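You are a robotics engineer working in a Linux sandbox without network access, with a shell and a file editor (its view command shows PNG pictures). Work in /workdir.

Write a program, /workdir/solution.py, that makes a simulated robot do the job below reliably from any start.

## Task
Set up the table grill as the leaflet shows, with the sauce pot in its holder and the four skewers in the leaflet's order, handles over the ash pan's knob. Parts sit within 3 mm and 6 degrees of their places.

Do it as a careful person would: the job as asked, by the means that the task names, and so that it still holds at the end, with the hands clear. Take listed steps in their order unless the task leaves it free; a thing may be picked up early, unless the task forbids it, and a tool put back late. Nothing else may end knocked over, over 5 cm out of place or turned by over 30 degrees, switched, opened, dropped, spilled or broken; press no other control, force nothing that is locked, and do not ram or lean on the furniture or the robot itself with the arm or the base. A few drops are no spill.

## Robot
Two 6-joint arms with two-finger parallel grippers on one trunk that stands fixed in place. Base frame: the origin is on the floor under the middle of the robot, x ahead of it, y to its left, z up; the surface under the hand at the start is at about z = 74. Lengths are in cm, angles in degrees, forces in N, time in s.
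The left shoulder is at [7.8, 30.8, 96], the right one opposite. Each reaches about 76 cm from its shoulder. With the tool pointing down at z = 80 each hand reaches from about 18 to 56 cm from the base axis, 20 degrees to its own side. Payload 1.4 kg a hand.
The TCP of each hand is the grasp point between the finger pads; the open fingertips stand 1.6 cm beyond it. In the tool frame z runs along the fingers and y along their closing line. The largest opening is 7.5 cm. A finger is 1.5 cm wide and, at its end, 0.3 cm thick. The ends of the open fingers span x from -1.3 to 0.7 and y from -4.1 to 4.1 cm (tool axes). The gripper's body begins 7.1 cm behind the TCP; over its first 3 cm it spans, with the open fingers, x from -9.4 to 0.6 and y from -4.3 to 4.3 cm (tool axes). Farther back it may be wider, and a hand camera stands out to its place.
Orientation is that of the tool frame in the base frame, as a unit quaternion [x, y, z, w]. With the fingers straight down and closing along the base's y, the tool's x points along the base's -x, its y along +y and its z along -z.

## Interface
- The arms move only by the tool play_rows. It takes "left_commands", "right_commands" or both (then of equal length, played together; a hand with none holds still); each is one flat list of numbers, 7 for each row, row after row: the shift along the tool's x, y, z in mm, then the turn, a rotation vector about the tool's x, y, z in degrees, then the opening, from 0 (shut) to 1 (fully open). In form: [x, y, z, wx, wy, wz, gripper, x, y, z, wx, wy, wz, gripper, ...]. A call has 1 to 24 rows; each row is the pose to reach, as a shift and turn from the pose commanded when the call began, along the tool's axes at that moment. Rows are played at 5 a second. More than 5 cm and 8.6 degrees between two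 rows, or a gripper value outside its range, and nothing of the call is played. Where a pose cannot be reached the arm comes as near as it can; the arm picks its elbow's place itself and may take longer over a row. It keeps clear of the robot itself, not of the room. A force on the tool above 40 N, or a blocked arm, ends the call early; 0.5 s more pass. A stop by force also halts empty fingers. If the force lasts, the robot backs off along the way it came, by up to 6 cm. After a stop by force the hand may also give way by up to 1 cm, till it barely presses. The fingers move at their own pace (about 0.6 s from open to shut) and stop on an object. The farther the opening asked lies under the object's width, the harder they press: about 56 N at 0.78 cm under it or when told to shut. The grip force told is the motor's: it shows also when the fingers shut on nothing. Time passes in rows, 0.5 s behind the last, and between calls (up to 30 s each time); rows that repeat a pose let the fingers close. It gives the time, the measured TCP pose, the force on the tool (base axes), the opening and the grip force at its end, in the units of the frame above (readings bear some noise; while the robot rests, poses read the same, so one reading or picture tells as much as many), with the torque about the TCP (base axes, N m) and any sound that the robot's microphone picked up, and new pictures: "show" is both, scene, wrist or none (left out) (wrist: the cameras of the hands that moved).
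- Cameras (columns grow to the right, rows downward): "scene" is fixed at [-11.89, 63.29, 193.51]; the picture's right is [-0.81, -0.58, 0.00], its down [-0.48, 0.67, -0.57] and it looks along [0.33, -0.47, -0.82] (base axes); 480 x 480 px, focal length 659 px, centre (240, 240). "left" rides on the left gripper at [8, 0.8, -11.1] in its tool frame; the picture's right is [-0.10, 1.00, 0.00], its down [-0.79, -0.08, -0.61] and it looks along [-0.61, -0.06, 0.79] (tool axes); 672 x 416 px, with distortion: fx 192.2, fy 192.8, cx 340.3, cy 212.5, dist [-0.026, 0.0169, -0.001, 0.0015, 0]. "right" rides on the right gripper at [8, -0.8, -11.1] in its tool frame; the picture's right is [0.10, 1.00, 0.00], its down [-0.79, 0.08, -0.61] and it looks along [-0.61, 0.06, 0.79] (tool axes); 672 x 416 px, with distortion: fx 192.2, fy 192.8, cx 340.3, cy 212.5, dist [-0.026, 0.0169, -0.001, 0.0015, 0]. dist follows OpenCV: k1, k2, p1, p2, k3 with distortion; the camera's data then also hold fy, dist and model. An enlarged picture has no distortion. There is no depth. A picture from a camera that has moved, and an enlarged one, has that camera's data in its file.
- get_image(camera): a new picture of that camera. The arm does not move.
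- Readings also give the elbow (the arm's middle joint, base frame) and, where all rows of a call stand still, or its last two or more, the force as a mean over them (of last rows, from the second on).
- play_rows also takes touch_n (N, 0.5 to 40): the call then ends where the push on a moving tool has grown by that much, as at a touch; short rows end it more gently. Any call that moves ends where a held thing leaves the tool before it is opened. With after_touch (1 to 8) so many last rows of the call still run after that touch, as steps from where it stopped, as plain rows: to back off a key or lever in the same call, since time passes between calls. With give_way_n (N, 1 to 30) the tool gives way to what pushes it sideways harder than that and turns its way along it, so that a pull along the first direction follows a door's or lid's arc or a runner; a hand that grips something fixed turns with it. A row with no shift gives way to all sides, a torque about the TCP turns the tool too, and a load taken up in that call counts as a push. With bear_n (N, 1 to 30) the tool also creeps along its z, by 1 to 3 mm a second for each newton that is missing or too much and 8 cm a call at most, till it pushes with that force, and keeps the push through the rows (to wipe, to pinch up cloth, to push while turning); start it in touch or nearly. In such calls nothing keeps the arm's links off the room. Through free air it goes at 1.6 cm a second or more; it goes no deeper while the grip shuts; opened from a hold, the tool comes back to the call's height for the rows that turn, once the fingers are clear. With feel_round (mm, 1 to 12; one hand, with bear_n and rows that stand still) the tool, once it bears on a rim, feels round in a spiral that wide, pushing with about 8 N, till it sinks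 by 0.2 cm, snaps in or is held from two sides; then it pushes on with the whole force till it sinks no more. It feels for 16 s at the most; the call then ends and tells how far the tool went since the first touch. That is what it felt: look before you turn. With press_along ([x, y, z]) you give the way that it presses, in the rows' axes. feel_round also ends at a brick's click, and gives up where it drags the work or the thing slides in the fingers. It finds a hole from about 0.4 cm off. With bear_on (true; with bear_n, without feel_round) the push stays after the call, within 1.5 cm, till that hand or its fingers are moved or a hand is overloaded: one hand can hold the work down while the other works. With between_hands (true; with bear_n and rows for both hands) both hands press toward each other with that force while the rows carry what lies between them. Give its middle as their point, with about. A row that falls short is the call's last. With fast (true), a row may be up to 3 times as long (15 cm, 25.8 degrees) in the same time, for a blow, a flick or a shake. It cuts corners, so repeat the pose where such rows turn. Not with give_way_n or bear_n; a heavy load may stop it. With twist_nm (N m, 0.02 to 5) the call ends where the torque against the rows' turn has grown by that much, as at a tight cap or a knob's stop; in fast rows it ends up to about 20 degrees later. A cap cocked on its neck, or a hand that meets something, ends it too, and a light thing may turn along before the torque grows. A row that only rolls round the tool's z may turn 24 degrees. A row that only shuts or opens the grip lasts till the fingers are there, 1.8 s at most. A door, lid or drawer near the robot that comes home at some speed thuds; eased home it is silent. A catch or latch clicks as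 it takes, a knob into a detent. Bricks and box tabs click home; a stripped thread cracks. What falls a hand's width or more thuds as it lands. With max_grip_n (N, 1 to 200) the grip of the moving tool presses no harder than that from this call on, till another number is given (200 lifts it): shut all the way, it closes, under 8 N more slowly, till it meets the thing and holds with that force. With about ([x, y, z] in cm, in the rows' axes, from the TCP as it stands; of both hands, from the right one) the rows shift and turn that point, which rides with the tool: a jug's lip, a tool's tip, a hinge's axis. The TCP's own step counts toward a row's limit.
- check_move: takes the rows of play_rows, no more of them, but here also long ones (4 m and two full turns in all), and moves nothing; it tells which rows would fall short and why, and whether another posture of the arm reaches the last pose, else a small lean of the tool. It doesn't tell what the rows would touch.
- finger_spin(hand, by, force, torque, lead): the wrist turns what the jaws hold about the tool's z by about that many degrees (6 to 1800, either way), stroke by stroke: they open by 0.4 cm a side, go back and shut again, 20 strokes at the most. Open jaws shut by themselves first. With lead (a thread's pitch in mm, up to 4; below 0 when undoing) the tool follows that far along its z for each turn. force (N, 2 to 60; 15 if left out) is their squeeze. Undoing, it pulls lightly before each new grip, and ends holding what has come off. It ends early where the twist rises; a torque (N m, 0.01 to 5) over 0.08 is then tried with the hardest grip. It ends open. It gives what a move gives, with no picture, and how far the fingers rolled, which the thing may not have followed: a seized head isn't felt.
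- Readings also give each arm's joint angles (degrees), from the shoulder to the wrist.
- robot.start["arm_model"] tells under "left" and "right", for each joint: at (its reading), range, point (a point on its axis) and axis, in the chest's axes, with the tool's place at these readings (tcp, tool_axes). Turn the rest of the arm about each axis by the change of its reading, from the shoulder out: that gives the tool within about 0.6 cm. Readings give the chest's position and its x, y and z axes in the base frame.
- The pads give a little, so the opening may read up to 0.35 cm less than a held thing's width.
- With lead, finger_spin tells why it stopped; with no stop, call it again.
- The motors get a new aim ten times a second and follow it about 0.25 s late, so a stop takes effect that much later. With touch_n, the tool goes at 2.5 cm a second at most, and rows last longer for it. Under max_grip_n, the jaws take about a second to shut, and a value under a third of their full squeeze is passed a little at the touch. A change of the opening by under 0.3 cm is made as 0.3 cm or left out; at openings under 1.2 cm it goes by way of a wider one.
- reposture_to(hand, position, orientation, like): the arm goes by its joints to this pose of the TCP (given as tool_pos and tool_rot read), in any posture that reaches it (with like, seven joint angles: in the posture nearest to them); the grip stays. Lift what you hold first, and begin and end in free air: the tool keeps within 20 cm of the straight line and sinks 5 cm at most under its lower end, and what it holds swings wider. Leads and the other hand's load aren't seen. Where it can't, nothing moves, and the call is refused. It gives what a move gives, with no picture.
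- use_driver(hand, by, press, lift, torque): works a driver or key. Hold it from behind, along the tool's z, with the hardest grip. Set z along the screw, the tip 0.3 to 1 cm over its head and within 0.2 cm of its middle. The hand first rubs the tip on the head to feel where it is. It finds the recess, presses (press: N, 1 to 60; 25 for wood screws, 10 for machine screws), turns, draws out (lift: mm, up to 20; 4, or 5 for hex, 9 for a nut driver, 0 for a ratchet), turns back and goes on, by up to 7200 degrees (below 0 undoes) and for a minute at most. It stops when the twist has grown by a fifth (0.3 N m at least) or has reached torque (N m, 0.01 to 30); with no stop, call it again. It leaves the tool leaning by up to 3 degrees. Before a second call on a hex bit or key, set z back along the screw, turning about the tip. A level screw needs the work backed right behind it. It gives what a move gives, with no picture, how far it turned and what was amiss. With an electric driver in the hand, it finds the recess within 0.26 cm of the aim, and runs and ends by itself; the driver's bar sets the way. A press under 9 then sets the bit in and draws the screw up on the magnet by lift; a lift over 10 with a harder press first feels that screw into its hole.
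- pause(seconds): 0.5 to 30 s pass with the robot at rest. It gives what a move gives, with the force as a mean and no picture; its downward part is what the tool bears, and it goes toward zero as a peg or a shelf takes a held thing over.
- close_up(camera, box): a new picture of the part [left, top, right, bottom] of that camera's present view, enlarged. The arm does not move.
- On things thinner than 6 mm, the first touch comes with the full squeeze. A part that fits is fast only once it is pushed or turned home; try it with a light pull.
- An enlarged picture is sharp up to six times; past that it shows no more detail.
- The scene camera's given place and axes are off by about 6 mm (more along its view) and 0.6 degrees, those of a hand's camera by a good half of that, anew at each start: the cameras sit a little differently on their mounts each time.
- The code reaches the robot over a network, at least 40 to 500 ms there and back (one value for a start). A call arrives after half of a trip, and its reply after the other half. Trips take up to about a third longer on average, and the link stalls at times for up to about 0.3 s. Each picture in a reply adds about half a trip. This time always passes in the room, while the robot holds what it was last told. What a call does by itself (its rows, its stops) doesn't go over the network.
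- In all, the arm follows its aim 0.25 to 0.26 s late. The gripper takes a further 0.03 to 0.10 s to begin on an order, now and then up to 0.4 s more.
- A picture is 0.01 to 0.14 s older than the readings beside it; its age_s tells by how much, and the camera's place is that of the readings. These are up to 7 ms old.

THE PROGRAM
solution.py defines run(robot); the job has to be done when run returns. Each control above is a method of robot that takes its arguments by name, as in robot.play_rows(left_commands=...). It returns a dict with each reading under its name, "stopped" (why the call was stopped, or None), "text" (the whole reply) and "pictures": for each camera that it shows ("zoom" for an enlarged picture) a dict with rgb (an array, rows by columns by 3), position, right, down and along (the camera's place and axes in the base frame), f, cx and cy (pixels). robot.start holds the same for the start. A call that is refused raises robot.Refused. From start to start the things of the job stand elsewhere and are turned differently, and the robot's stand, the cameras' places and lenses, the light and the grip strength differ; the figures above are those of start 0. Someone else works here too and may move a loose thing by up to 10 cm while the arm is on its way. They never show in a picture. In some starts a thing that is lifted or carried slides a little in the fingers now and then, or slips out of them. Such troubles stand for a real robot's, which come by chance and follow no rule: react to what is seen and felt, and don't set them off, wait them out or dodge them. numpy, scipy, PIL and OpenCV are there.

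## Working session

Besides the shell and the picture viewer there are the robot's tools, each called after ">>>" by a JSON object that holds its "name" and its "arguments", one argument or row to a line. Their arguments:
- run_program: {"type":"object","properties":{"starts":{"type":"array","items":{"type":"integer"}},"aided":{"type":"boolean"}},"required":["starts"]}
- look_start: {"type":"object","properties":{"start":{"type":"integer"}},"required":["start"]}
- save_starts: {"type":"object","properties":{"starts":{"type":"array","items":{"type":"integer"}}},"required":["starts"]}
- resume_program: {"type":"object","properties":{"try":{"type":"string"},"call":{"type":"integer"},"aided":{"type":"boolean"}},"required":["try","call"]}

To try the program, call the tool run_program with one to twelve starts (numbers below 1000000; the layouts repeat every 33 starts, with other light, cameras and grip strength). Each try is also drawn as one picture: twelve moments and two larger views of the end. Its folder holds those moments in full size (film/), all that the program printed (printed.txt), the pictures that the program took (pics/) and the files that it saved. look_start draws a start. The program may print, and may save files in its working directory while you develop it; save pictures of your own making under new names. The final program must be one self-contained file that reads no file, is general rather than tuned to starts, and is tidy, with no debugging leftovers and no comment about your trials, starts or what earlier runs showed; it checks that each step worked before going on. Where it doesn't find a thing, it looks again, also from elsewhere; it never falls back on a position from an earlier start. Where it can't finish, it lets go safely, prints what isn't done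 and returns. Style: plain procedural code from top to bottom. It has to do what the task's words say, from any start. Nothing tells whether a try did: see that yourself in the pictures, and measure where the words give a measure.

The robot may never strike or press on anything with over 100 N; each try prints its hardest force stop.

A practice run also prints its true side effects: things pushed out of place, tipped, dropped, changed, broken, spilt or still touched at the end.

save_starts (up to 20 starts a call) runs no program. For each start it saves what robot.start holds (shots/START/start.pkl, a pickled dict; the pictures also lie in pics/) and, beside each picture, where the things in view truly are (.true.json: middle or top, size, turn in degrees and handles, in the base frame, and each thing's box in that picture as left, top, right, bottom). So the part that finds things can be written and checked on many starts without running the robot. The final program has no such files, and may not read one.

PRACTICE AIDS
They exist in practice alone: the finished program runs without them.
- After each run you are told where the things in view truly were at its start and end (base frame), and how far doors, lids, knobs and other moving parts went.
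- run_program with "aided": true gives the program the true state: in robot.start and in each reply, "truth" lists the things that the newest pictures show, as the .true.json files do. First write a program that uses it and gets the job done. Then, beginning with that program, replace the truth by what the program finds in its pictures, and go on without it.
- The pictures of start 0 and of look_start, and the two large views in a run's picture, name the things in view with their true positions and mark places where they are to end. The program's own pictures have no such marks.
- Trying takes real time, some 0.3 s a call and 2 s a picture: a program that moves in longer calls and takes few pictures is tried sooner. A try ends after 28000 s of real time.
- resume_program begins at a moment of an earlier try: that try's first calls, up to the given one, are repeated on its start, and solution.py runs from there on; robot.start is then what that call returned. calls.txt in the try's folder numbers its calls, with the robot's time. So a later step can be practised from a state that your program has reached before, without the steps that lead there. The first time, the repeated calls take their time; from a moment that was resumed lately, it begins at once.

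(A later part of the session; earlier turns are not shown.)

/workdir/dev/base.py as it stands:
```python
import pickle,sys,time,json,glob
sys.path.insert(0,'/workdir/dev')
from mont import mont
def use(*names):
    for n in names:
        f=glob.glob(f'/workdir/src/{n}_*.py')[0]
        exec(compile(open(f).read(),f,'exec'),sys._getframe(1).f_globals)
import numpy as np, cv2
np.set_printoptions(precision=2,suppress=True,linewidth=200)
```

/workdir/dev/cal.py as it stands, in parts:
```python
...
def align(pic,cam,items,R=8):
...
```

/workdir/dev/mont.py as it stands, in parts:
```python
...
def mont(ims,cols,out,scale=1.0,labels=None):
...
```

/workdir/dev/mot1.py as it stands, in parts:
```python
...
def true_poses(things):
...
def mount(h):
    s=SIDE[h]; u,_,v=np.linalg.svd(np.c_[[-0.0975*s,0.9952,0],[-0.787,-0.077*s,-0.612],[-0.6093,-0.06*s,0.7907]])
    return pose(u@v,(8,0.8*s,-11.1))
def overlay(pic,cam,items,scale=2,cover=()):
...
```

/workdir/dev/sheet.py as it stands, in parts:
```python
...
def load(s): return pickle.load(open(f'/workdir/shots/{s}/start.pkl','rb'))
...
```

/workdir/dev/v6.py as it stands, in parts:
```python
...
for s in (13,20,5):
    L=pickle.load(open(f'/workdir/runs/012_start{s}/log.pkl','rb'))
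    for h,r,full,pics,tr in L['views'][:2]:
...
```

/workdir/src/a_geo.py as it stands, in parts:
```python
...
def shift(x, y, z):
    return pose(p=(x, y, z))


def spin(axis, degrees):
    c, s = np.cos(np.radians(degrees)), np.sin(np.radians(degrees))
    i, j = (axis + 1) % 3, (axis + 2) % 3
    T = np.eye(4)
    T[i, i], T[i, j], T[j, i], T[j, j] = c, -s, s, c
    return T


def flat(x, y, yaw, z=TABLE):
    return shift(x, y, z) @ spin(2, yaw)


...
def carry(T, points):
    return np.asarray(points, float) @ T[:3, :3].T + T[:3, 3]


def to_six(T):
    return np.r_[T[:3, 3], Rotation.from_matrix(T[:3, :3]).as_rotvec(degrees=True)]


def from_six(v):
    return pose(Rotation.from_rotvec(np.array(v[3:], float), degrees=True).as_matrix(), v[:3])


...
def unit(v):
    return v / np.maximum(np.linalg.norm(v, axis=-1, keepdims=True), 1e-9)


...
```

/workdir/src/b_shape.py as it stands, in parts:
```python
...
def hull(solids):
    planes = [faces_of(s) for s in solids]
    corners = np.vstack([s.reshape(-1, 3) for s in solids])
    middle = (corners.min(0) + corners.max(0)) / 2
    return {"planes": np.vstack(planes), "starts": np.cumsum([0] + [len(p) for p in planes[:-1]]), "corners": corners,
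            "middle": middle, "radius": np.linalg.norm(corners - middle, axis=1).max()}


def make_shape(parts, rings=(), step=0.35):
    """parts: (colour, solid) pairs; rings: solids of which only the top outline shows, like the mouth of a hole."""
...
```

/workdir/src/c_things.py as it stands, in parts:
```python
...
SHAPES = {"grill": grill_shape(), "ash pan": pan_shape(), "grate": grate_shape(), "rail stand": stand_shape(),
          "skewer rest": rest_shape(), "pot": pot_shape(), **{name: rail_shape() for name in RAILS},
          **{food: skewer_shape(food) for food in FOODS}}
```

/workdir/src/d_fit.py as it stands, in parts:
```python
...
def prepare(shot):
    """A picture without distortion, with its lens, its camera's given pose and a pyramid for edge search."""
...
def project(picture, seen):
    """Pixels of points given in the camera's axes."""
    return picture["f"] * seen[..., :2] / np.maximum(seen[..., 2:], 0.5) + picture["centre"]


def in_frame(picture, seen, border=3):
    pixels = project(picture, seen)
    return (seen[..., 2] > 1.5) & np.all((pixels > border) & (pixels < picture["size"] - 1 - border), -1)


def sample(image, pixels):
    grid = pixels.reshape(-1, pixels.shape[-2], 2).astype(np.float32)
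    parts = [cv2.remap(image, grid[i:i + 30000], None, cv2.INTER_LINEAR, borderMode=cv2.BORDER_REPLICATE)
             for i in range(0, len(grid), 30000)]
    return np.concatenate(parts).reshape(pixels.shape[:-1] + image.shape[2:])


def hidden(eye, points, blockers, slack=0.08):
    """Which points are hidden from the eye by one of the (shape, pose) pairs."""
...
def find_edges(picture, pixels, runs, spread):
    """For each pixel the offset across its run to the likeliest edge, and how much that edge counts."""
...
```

View /workdir/view/a.png

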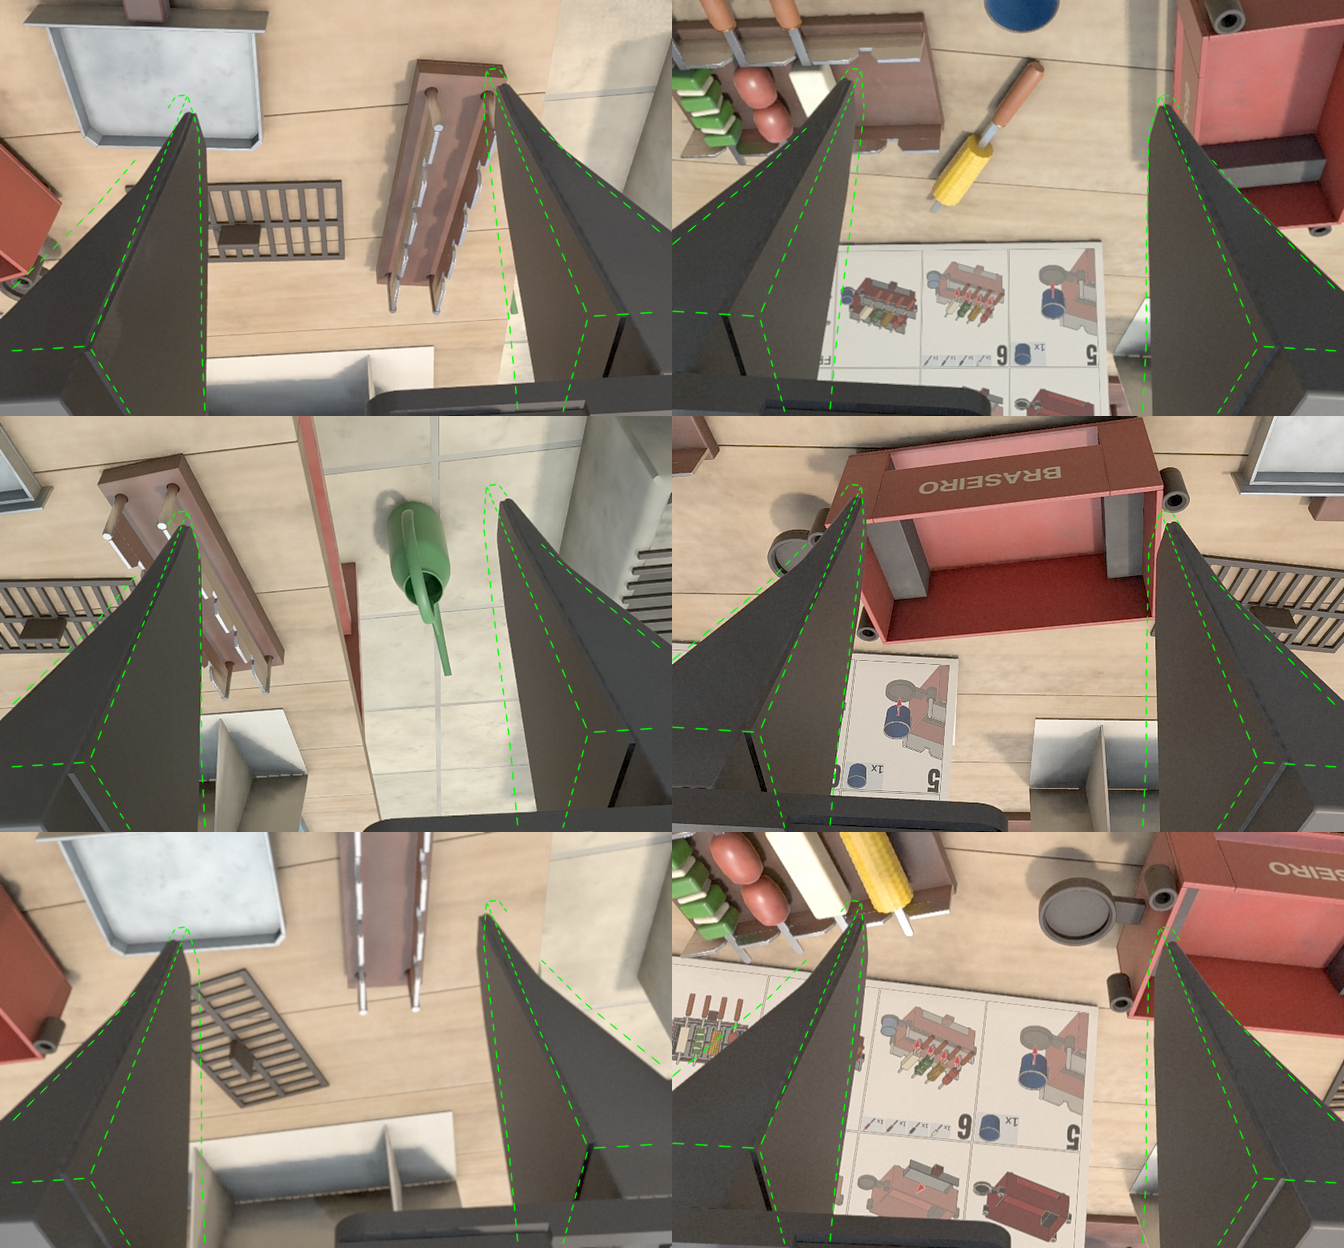

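```bash
cd /workdir/dev && cat > fing.py <<'EOF'
from mot1 import *
from scipy.optimize import least_squares
Z=[1.55,0.6,-1,-2.5,-4,-5.5]
P0=np.array([[0.45,-0.5,0.3],[0.65,-1.4,0.4],[0.7,-2.75,0.6],[0.7,-3.9,1.0],[0.7,-5.2,1.6],[0.7,-7.2,2.2]])
def lines(P,o=7.49):
    A=[];B=[];t=np.linspace(0.1,0.9,6)[:,None]
    for s in(-1,1):
        C=np.array([[(f,s*o/2,z),(b,s*o/2,z),(f,s*(o/2+th),z)] for (f,b,th),z in zip(P,Z)])
        for i in range(5):
            for k in range(3):
                A.append(C[i,k]+(C[i+1,k]-C[i,k])*t);B.append(np.repeat([unit(C[i+1,k]-C[i,k])],6,0))
        A.append(C[0,0]+(C[0,2]-C[0,0])*(0.3+0.4*t));B.append(np.repeat([[0,1.,0]],6,0))
    return np.vstack(A),np.vstack(B)
data=[]
for d in sorted(glob.glob('/workdir/runs/012_start*')):
    L=pickle.load(open(d+'/log.pkl','rb'))
    for k in(0,1): data.append((L['views'][k][0],[prepare(L['views'][j][3][2]) for j in(k,k+2)]))
E=np.zeros((len(data),6));P=P0.copy()
def proj(P,e,h,pic):
    A,B=lines(P);V=inv(mount(h)@from_six(e)); px=project(pic,carry(V,A)); return px,unit(project(pic,carry(V,A+0.01*B))-px)
for it,spread in enumerate([12,12,8,8,5,5,3,3,2,2]):
    obs=[]
    for (h,pics),e in zip(data,E):
        o=[]
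        for pic in pics:
            px,ru=proj(P,e,h,pic); off,w=find_edges(pic,px,ru,spread); n=ru[:,::-1]*[1,-1]
            w=w*np.all((px>4)&(px<pic['size']-4),1); o.append((px+n*off[:,None],n,np.sqrt(w)))
        obs.append(o)
    def res1(P,e,k):
        h,pics=data[k]
        return np.concatenate([np.sum((proj(P,e,h,pic)[0]-t)*n,1)*w/(0.4*spread)/2 for pic,(t,n,w) in zip(pics,obs[k])]+[e/[.25,.25,.25,.3,.3,.3]])
    N=18+6*len(data);H=np.zeros((N,N));g=np.zeros(N);H[:18,:18]=np.eye(18)/0.3**2;g[:18]=(P0-P).ravel()/0.3**2
    for k in range(len(data)):
        r=res1(P,E[k],k);J=np.array([(res1(P+1e-3*d[:18].reshape(6,3),E[k]+1e-3*d[18:],k)-r)/1e-3 for d in np.eye(24)]).T
        i=np.r_[:18,18+6*k:24+6*k];H[np.ix_(i,i)]+=J.T@J;g[i]-=J.T@r
    x=np.linalg.solve(H,g);P=P+x[:18].reshape(6,3);E+=x[18:].reshape(-1,6)
print(P);print(E.mean(0),E.std(0));print(E[::2].mean(0),E[1::2].mean(0));print([round(np.mean(o[0][2]**2),2) for o in obs])
ims=[]
for k in(0,1,4,7):
    h,pics=data[k];im=np.clip((pics[0]['rgb'][:,:,::-1]/255.)**0.6*255,0,255).astype(np.uint8).copy()
    for p in proj(P,E[k],h,pics[0])[0]: cv2.circle(im,tuple((p*16).astype(int)),12,(0,255,0),-1,cv2.LINE_AA,4)
    ims.append(im)
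mont(ims,2,'/workdir/view/a.png',1)
EOF
python3 fing.py
```

```text
[[ 0.52 -0.65  0.25]
 [ 0.49 -1.56  0.45]
 [ 0.62 -2.65  0.6 ]
 [ 0.79 -3.57  0.98]
 [ 0.94 -4.59  1.45]
 [ 1.1  -7.08  1.89]]
[-0.03 -0.03  0.12  0.07 -0.03  0.01] [0.15 0.15 0.3  0.21 0.47 0.26]
[-0.09  0.03  0.15 -0.05  0.41  0.15] [ 0.03 -0.1   0.09  0.18 -0.48 -0.13]
[np.float32(0.75), np.float32(0.72), np.float32(0.79), np.float32(0.36), np.float32(0.72), np.float32(0.75), np.float32(0.79), np.float32(0.75), np.float32(0.75), np.float32(0.74), np.float32(0.74), np.float32(0.75), np.float32(0.78), np.float32(0.7), np.float32(0.7), np.float32(0.69), np.float32(0.75), np.float32(0.75), np.float32(0.71), np.float32(0.78), np.float32(0.71), np.float32(0.74), np.float32(0.8), np.float32(0.72)]
```

View /workdir/view/a.png

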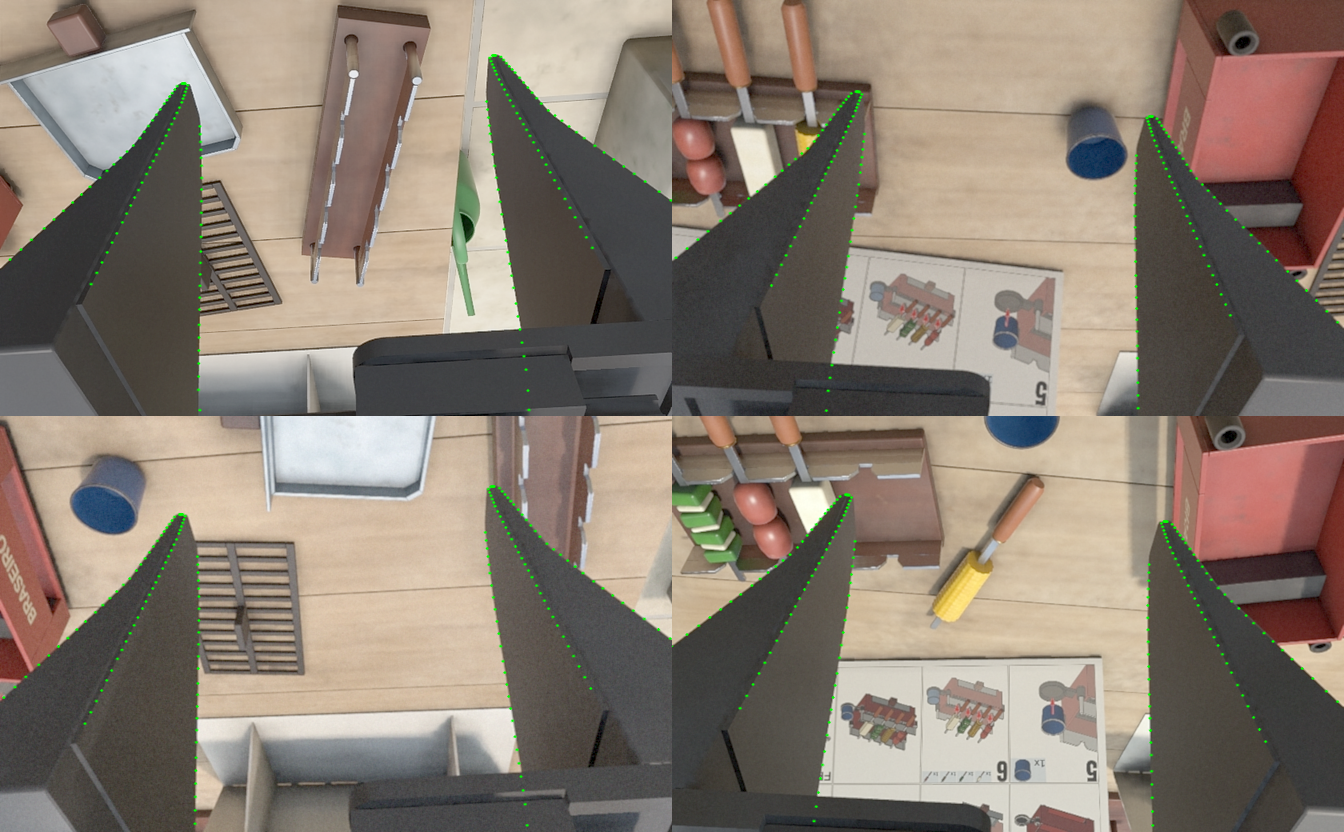

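```bash
cd /workdir && cat dev/cal.py | head -24; cat >> src/c_things.py <<'EOF'


def finger_solids(opening, grow=0.0):
    """The two fingers in the tool's frame; each cut gives z, the front's x, the back's x and the thickness."""
    cuts = [(1.55 + grow, 0.52, -0.65, 0.25), (0.6, 0.52, -1.56, 0.45), (-1, 0.62, -2.65, 0.6), (-2.5, 0.79, -3.57, 0.98),
            (-4, 0.94, -4.59, 1.45), (-5.5, 1.1, -7.1, 1.9), (-6.9, 1.1, -10, 2.7)]
    inner, solids = opening / 2 - grow, []
    for s in (-1, 1):
        rings = [[(front + grow, s * inner, z), (back - grow, s * inner, z), (back - grow, s * (inner + 0.2 + 2 * grow), z),
                  (front + grow, s * (inner + thick + 2 * grow), z)] for z, front, back, thick in cuts]
        solids += [np.array(rings[i:i + 2]) for i in range(len(cuts) - 1)]
    return solids


def hand_solids(opening, grow=0.0):
    return finger_solids(opening, grow) + [box(-9.6, 1.0, -4.5, 4.5, -9.3, -6.9), rod(-4.4, 0, 3.2, -27, -9.3, sides=8)]


CAMERA_SOLIDS = [box(7.7, 9.9, -2, 2, -13.2, -11), box(-1.5, 7.7, -1.2, 1.2, -13.2, -11.6)]
FINGERTIPS = make_shape([("black", solid) for k, solid in enumerate(finger_solids(7.5)) if k % 6 < 4], step=0.2)
EOF
cat > dev/cal3.py <<'EOF'
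from mot1 import *
def load(s):
    L=pickle.load(open(f'/workdir/runs/012_start{s}/log.pkl','rb')); T={}
    for tr in [L['start']['truth']]+[v[4] for v in L['views']]:
        for t in tr: T[(t['name'],tuple(t['centre']))]=t
    return L,true_poses(T.values()),[t for t in T.values() if t['name']=='leaflet']
SS=[1,3,5,9,11,12,13,14,15,19,20,23]
if __name__=='__main__':
  out={}
  for s in SS:
    L,W,_=load(s);o=''
    for k,(h,r,full,pics,tr) in enumerate(L['views']):
        P=[prepare(p) for p in pics[:2]];C=P[0]['given'];hs=hull(hand_solids(7.5,0.3))
        poses={'cam':C,'tool':C@inv(mount(h)),**W}
        ties=[(None,'cam',C,[1,1,1,2,2,2]),('tool','cam',mount(h),[.01]*6)]+[(None,n,W[n],[.05,.05,.05,.1,.1,.4]) for n in W]
        po,sh,_=fit(poses,ties,[(p,'cam',n,SHAPES[n]) for p in P for n in W],[2,2,2,1.5,1,1,.7,.5,.3,.2,.1,.1],[(hs,'tool')]+[(SHAPES[n],n) for n in W])
        e=to_six(inv(poses['tool'])@po['tool']);out[s,k]=po['cam']
        o+=' | %.1f %.1f %.1f; %.1f %.1f %.1f (%.2f)'%(*e,sum(a*b for a,b in sh.values())/sum(b for a,b in sh.values()))
    print(s,o)
  pickle.dump(out,open('cal3.pkl','wb'))
EOF
cd dev && time python3 cal3.py
```

```text
from mot1 import *
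def align(pic,cam,items,R=8):
    P=[];D=[];Ln=[]
    for sh,T in items:
        i=edges_in_view(pic,cam,sh,T,[x for x in items if x[0] is not sh or x[1] is not T])
        if len(i)==0: continue
        V=inv(cam)@T; se,px,ru,ln=edge_lines(pic,V,sh,i); P.append(se); D.append(sh['runs'][i]@V[:3,:3].T); Ln.append(ln*(0.3 if sh is SHAPES['grate'] else 1))
    P,D,Ln=map(np.concatenate,(P,D,Ln))
    k=np.random.default_rng(0).choice(len(P),300,p=Ln/Ln.sum()); P,D=P[k],D[k]
    a=np.arange(-R,R+.1,0.7); rv=np.stack(np.meshgrid(a,a,np.arange(-R,R+.1,1.5)),-1).reshape(-1,3)
    Rm=Rotation.from_rotvec(rv,degrees=True).as_matrix()
    s=edge_scores(pic,2,P@Rm,D@Rm).mean(1)
    out=[]
    for k in np.argsort(-s)[:300]:
        if all(np.linalg.norm(rv[k]-rv[j])>2.5 for j in out): out.append(k)
        if len(out)==3: break
    return [cam@pose(Rm[k]) for k in out]
if __name__=='__main__':
  ims=[];res={}
  for s in (2,17,25):
    log,fing,tr=pickle.load(open(f'/workdir/runs/007_start{s}/log.pkl','rb')); W=true_poses(tr)
    items=[(SHAPES[k],T) for k,T in W.items()]
    res[s]=[]
    for h,r,p,Tc in log:
1  | -0.4 1.2 0.5; 0.3 2.2 -1.0 (0.53) | 1.0 0.3 -0.8; -0.7 2.6 2.2 (0.56) | 0.6 1.9 0.1; 0.1 1.8 -1.2 (0.45) | -1.3 0.0 -0.8; 0.8 3.6 0.2 (0.37)
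3  | 1.7 -0.6 0.8; 0.4 -2.5 0.6 (0.25) | 2.1 0.0 -0.3; 1.4 -0.4 0.7 (0.32) | 0.0 -0.1 -2.5; -1.6 1.1 -0.1 (0.20) | 2.4 0.6 -2.0; 2.1 -2.5 -0.9 (0.16)
5  | 1.4 1.3 0.9; 0.9 -4.2 3.8 (0.43) | 0.3 -0.4 0.0; 0.7 -2.6 0.4 (0.66) | 0.8 1.6 1.8; 1.7 -1.6 0.9 (0.30) | -0.8 -0.5 0.6; -0.5 -1.1 -0.1 (0.58)
9  | 0.3 -0.0 -0.9; -0.0 0.3 -2.6 (0.70) | 0.2 -0.3 -0.4; 0.1 -1.5 2.2 (0.68) | 0.4 -0.1 -0.6; -0.3 0.4 -1.9 (0.62) | -0.2 -0.1 -0.8; 0.2 -0.6 1.9 (0.58)
11  | 1.7 -0.9 -0.6; -0.1 1.6 -1.4 (0.69) | 0.4 0.3 -1.9; 2.1 2.9 -1.6 (0.28) | 3.8 0.4 0.2; -0.1 -1.5 -1.2 (0.34) | 4.9 0.1 0.9; -0.5 -4.8 -2.8 (0.22)
12  | 0.3 -0.4 -0.1; 1.0 -1.3 0.4 (0.54) | 0.3 -0.7 -0.3; 1.0 -2.6 -2.1 (0.60) | 0.2 -0.3 -0.3; 0.8 -0.5 0.9 (0.71) | -0.0 -0.3 -0.9; 1.3 -2.2 -2.0 (0.61)
13  | 1.1 0.3 0.9; 0.7 1.1 0.2 (0.50) | -0.2 0.0 0.0; 0.0 -4.2 0.0 (0.61) | 2.2 1.2 0.1; 1.2 0.4 -0.5 (0.31) | -4.3 0.0 0.0; -0.2 6.3 2.5 (0.22)
14  | -0.4 0.8 0.3; 0.5 -0.2 0.0 (0.44) | -1.0 0.2 -0.3; -0.2 0.9 -0.9 (0.52) | 0.2 -0.5 -0.5; -1.7 -0.5 -0.2 (0.75) | -0.1 -0.1 -0.5; -0.1 -0.2 -2.7 (0.72)
15  | 1.1 0.2 0.4; -1.0 -2.4 2.0 (0.49) | 0.2 1.3 -0.2; -0.1 -2.3 0.8 (0.46) | 1.0 2.3 0.1; 1.3 -0.7 0.9 (0.34) | -0.1 2.7 -0.7; 1.5 -2.0 -1.1 (0.45)
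19  | 0.6 1.3 1.2; -0.0 -3.2 -0.5 (0.39) | 0.9 1.0 2.1; 0.4 -4.6 -0.7 (0.22) | 0.1 1.8 -1.9; -0.1 -0.7 -0.8 (0.37) | 5.1 -1.3 2.0; -1.7 -7.0 0.4 (0.12)
20  | 0.8 -0.3 0.1; -0.7 -3.0 1.2 (0.62) | 0.2 -0.2 0.2; 0.2 -1.0 4.2 (0.56) | -0.3 -0.5 0.2; -0.5 -2.0 2.1 (0.75) | 0.3 -0.1 0.1; 0.5 -0.5 4.2 (0.79)
23  | 0.2 0.0 -0.2; -0.3 -2.8 0.2 (0.66) | -0.2 -0.3 -0.2; -0.8 -1.8 -0.6 (0.57) | 0.9 -0.4 -1.6; -1.1 -2.5 -0.4 (0.62) | -0.2 -0.0 -0.7; -0.4 -1.9 -0.6 (0.80)
real	0m13.634s
user	0m16.932s
sys	0m0.184s
```

```bash
cd /workdir/dev && python3 - <<'EOF'
t=open('cal3.py').read()
t=t.replace("from mot1 import *","from mot1 import *\nfrom cal import align")
t=t.replace("""        po,sh,_=fit(poses,ties,[(p,'cam',n,SHAPES[n]) for p in P for n in W],[2,2,2,1.5,1,1,.7,.5,.3,.2,.1,.1],[(hs,'tool')]+[(SHAPES[n],n) for n in W])
""","""        best=[]
        for c in align(prepare(full),C,[(SHAPES[n],W[n]) for n in W],9):
            po,sh,_=fit({**poses,'cam':c,'tool':c@inv(mount(h))},ties,[(p,'cam',n,SHAPES[n]) for p in P for n in W],[1,1,1,1,.7,.7,.5,.5,.3,.2,.1,.1],[(hs,'tool')]+[(SHAPES[n],n) for n in W])
            best.append((sum(a*b for a,b in sh.values())/sum(b for a,b in sh.values()),po,sh))
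        _,po,sh=max(best,key=lambda b:b[0])
""")
open('cal3.py','w').write(t)
EOF
time python3 cal3.py
```

```text
1  | -0.4 0.1 -0.4; -1.8 2.7 -1.5 (0.71) | 1.0 0.3 -0.9; -0.7 2.8 2.3 (0.63) | 0.1 0.2 0.1; -2.1 2.9 -1.2 (0.77) | 1.4 -0.2 -0.7; -0.3 3.0 2.0 (0.67)
3  | 0.2 -0.1 0.3; 1.2 3.9 1.7 (0.65) | 0.5 -0.3 -0.2; 2.0 3.1 -1.0 (0.64) | 0.7 0.8 0.8; 0.9 4.5 2.0 (0.73) | 0.9 -0.7 0.1; 2.1 3.1 -1.0 (0.73)
5  | 0.1 0.4 -0.2; -1.0 -2.0 4.5 (0.62) | 0.2 -0.4 0.0; 0.7 -2.5 0.4 (0.65) | -0.1 -0.1 -0.5; -1.4 -2.1 4.8 (0.62) | -0.1 0.1 -0.6; 1.0 -2.4 0.2 (0.75)
9  | 0.5 0.6 -0.1; 1.2 -0.6 -2.4 (0.57) | 0.2 -0.3 -0.4; 0.0 -1.5 2.2 (0.68) | 0.6 -0.0 -0.5; -0.2 0.5 -2.1 (0.76) | 0.1 0.0 -0.8; 0.5 -1.3 2.0 (0.76)
11  | 0.4 0.1 0.0; 1.6 3.3 -0.7 (0.77) | 0.4 -0.7 -0.5; 0.4 4.7 -0.3 (0.53) | 0.8 0.9 0.3; 1.0 4.1 -0.5 (0.74) | 1.1 -1.2 -0.2; 0.6 4.3 -0.6 (0.73)
12  | 0.2 -0.2 0.0; 1.4 -1.2 0.5 (0.63) | 0.3 -0.7 -0.3; 1.0 -2.6 -2.1 (0.60) | -0.9 0.3 0.1; 1.6 -0.3 2.1 (0.67) | -0.0 -0.3 -1.0; 1.4 -2.3 -2.1 (0.69)
13  | 0.6 -0.1 -0.1; -0.5 2.6 0.0 (0.67) | -0.2 0.1 -0.0; 0.1 -4.2 -0.0 (0.64) | 0.7 0.2 0.5; -0.6 3.2 0.4 (0.73) | -0.5 0.7 -0.9; 0.4 -4.3 -0.0 (0.69)
14  | -0.6 -0.0 -0.7; -1.1 0.9 -0.4 (0.57) | -0.1 -0.3 -0.2; -0.5 -0.4 -2.6 (0.67) | -0.3 0.0 -0.6; -1.1 0.0 -0.9 (0.54) | -0.1 -0.1 -0.5; -0.1 -0.2 -2.7 (0.72)
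15  | -0.1 0.3 0.2; -1.1 0.3 2.3 (0.68) | 0.2 0.2 -0.2; -1.7 -2.3 0.4 (0.70) | 0.1 0.2 0.1; -1.3 0.3 2.4 (0.77) | 0.1 0.5 -0.8; -1.1 -1.9 0.0 (0.79)
19  | 0.0 0.3 -0.4; -2.4 -1.3 -0.6 (0.68) | -0.1 0.2 -0.3; -3.2 -0.8 3.6 (0.64) | -0.7 0.4 -0.3; -2.0 -0.8 0.1 (0.62) | 0.0 0.3 -0.3; -2.7 -0.3 3.0 (0.67)
20  | 0.4 -0.1 -0.0; -0.6 -2.6 1.6 (0.73) | 0.1 -0.1 0.1; 0.3 -0.7 4.4 (0.68) | -0.3 -0.5 0.2; -0.5 -2.0 2.1 (0.75) | 0.3 -0.1 0.1; 0.5 -0.5 4.2 (0.79)
23  | 0.2 -0.0 -0.3; -0.3 -2.8 0.2 (0.66) | -0.1 -0.2 -0.1; -0.8 -2.0 -0.6 (0.63) | -1.0 -0.3 -0.0; 0.1 -2.5 1.3 (0.66) | -0.2 -0.0 -0.7; -0.4 -1.9 -0.6 (0.80)
real	0m46.918s
user	0m54.490s
sys	0m4.396s
```

```bash
cd /workdir/dev && cat > col.py <<'EOF'
from cal3 import *
cams=pickle.load(open('cal3.pkl','rb'));rng=np.random.default_rng(0)
def skin(shape,n=600):
    P=[];C=[]
    for c,s in shape['parts']:
        v=s.reshape(-1,3);size=np.sort(np.ptp(v,axis=0));k=int(size[1]*size[2]*2)+1
        P.append(rng.dirichlet(np.full(len(v),0.25),k)@v);C+=[c]*k
    return np.vstack(P),np.array(C)
stats={};ims=[]
for s in SS:
    L,W,leaf=load(s)
    for k,(h,r,full,pics,tr) in enumerate(L['views']):
        cam=cams[s,k];tool=cam@inv(mount(h));hs=hull(hand_solids(7.5,0.4))
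        for p in map(prepare,pics[:2]):
            lg=np.log(p['tones'][0]+8)
            G=np.c_[rng.uniform(30,65,600),rng.uniform(-55,25,600),np.full(600,74.)]
            def vals(X,bl):
                ok=in_frame(p,carry(inv(cam),X));X=X[ok]
                if len(X)<3: return np.zeros((0,3))
                X=X[~hidden(cam[:3,3],X,bl)]
                return sample(lg,project(p,carry(inv(cam),X))[None])[0] if len(X) else np.zeros((0,3))
            allb=[(SHAPES[n],W[n]) for n in W]+[(hs,tool)]
            t=vals(G,allb)
            if len(t)<30: continue
            ref=np.median(t,0);stats.setdefault('ref',[]).append(ref[None]);stats.setdefault('table',[]).append(t-ref)
            for n in W:
                P,C=skin(SHAPES[n])
                for c in set(C):
                    other=[(hull([x for cc,x in SHAPES[n]['parts'] if cc!=c]),W[n])] if len(set(C))>1 else []
                    stats.setdefault(n+':'+c,[]).append(vals(carry(W[n],P[C==c]),[b for b in allb if b[1] is not W[n]]+other)-ref)
            if leaf and k in(0,3):
                T=flat(*leaf[0]['centre'][:2],leaf[0]['yaw']);B=T@shift(0,-9.65,0)@spin(0,-28)
                bs=make_shape([('paper',box(-21,21,0,0.3,0,29.7))])
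                if in_frame(p,carry(inv(cam),carry(B,(0,0,12)))): ims.append(overlay(p,cam,[(bs,B)],1)[::-1,::-1])
                stats.setdefault('paper',[]).append(vals(carry(B,skin(bs)[0]),allb)-ref)
M3=np.array([[1/3,1/3,1/3],[1,-1,0],[0,1,-1]])
for n in sorted(stats):
    v=np.vstack(stats[n])@M3.T;print('%-22s'%n,len(v),*np.percentile(v,[10,50,90],axis=0).T)
mont(ims[:4],2,'/workdir/view/a.png',1)
EOF
python3 col.py
```

```text
ash pan:brown          372 [-1.45 -0.57 -0.32] [0.04 0.14 0.24] [-0.17 -0.11  0.02]
ash pan:steel          18369 [-0.86 -0.01  0.4 ] [-0.25 -0.2  -0.05] [-0.28 -0.23 -0.05]
cheese:cream           629 [-0.55  0.29  0.52] [-0.21 -0.14 -0.02] [-0.22 -0.12  0.01]
cheese:handle          667 [-0.75 -0.37 -0.1 ] [0.21 0.31 0.4 ] [-0.03  0.06  0.17]
cheese:mirror          152 [-0.72 -0.29  0.34] [-0.18 -0.11 -0.02] [-0.26 -0.19 -0.06]
first rail:mirror      2371 [-1.17 -0.98 -0.54] [-0.04  0.08  0.22] [-0.14 -0.04  0.02]
grate:black            5772 [-1.36 -0.8  -0.54] [-0.09 -0.04  0.03] [-0.17 -0.1   0.01]
grill:black            3939 [-1.65 -0.8  -0.64] [-0.12 -0.09  0.18] [-0.22 -0.18 -0.1 ]
grill:red              34916 [-1.52 -0.92 -0.36] [0.33 0.59 0.99] [-0.16 -0.04  0.03]
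maize:handle           598 [-0.72 -0.31 -0.08] [0.17 0.32 0.41] [-0.02  0.08  0.19]
maize:mirror           173 [-0.77 -0.23  0.35] [-0.19 -0.07  0.09] [-0.26 -0.13  0.22]
maize:yellow           713 [-0.59 -0.02  0.26] [-0.12  0.05  0.19] [0.13 0.59 1.07]
paper                  4018 [-0.66  0.1   0.16] [-0.11 -0.08  0.13] [-0.18 -0.16 -0.11]
pepper:green           779 [-1.56 -0.75 -0.17] [-0.67 -0.49 -0.16] [-0.01  0.38  0.64]
pepper:handle          590 [-0.74 -0.39 -0.09] [0.19 0.32 0.41] [-0.03  0.06  0.17]
pepper:mirror          162 [-0.81 -0.33  0.16] [-0.21 -0.12 -0.01] [-0.26 -0.17 -0.  ]
pot:blue               1379 [-1.47 -0.9  -0.64] [-0.85 -0.46 -0.22] [-0.78 -0.6  -0.38]
rail stand:brown       4978 [-1.41 -0.76 -0.5 ] [0.06 0.13 0.23] [-0.14 -0.08  0.04]
ref                    77 [4.92 5.07 5.25] [0.16 0.19 0.23] [0.2  0.24 0.27]
sausage:handle         598 [-0.76 -0.38 -0.14] [0.19 0.32 0.41] [-0.02  0.07  0.17]
sausage:mirror         149 [-0.74 -0.31  0.08] [-0.17 -0.1   0.02] [-0.25 -0.2  -0.05]
sausage:red            1112 [-1.18 -0.62 -0.05] [0.23 0.51 0.62] [-0.15 -0.08  0.  ]
second rail:mirror     2989 [-0.72 -0.43 -0.24] [-0.12 -0.    0.04] [-0.19 -0.02  0.02]
skewer rest:brown      4417 [-1.55 -0.88 -0.47] [-0.    0.13  0.23] [-0.16 -0.08  0.04]
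skewer rest:mirror     5101 [-1.36 -0.76 -0.24] [-0.11  0.03  0.21] [-0.19 -0.03  0.05]
table                  9954 [-0.47  0.    0.12] [-0.04 -0.    0.02] [-0.06 -0.01  0.02]
```

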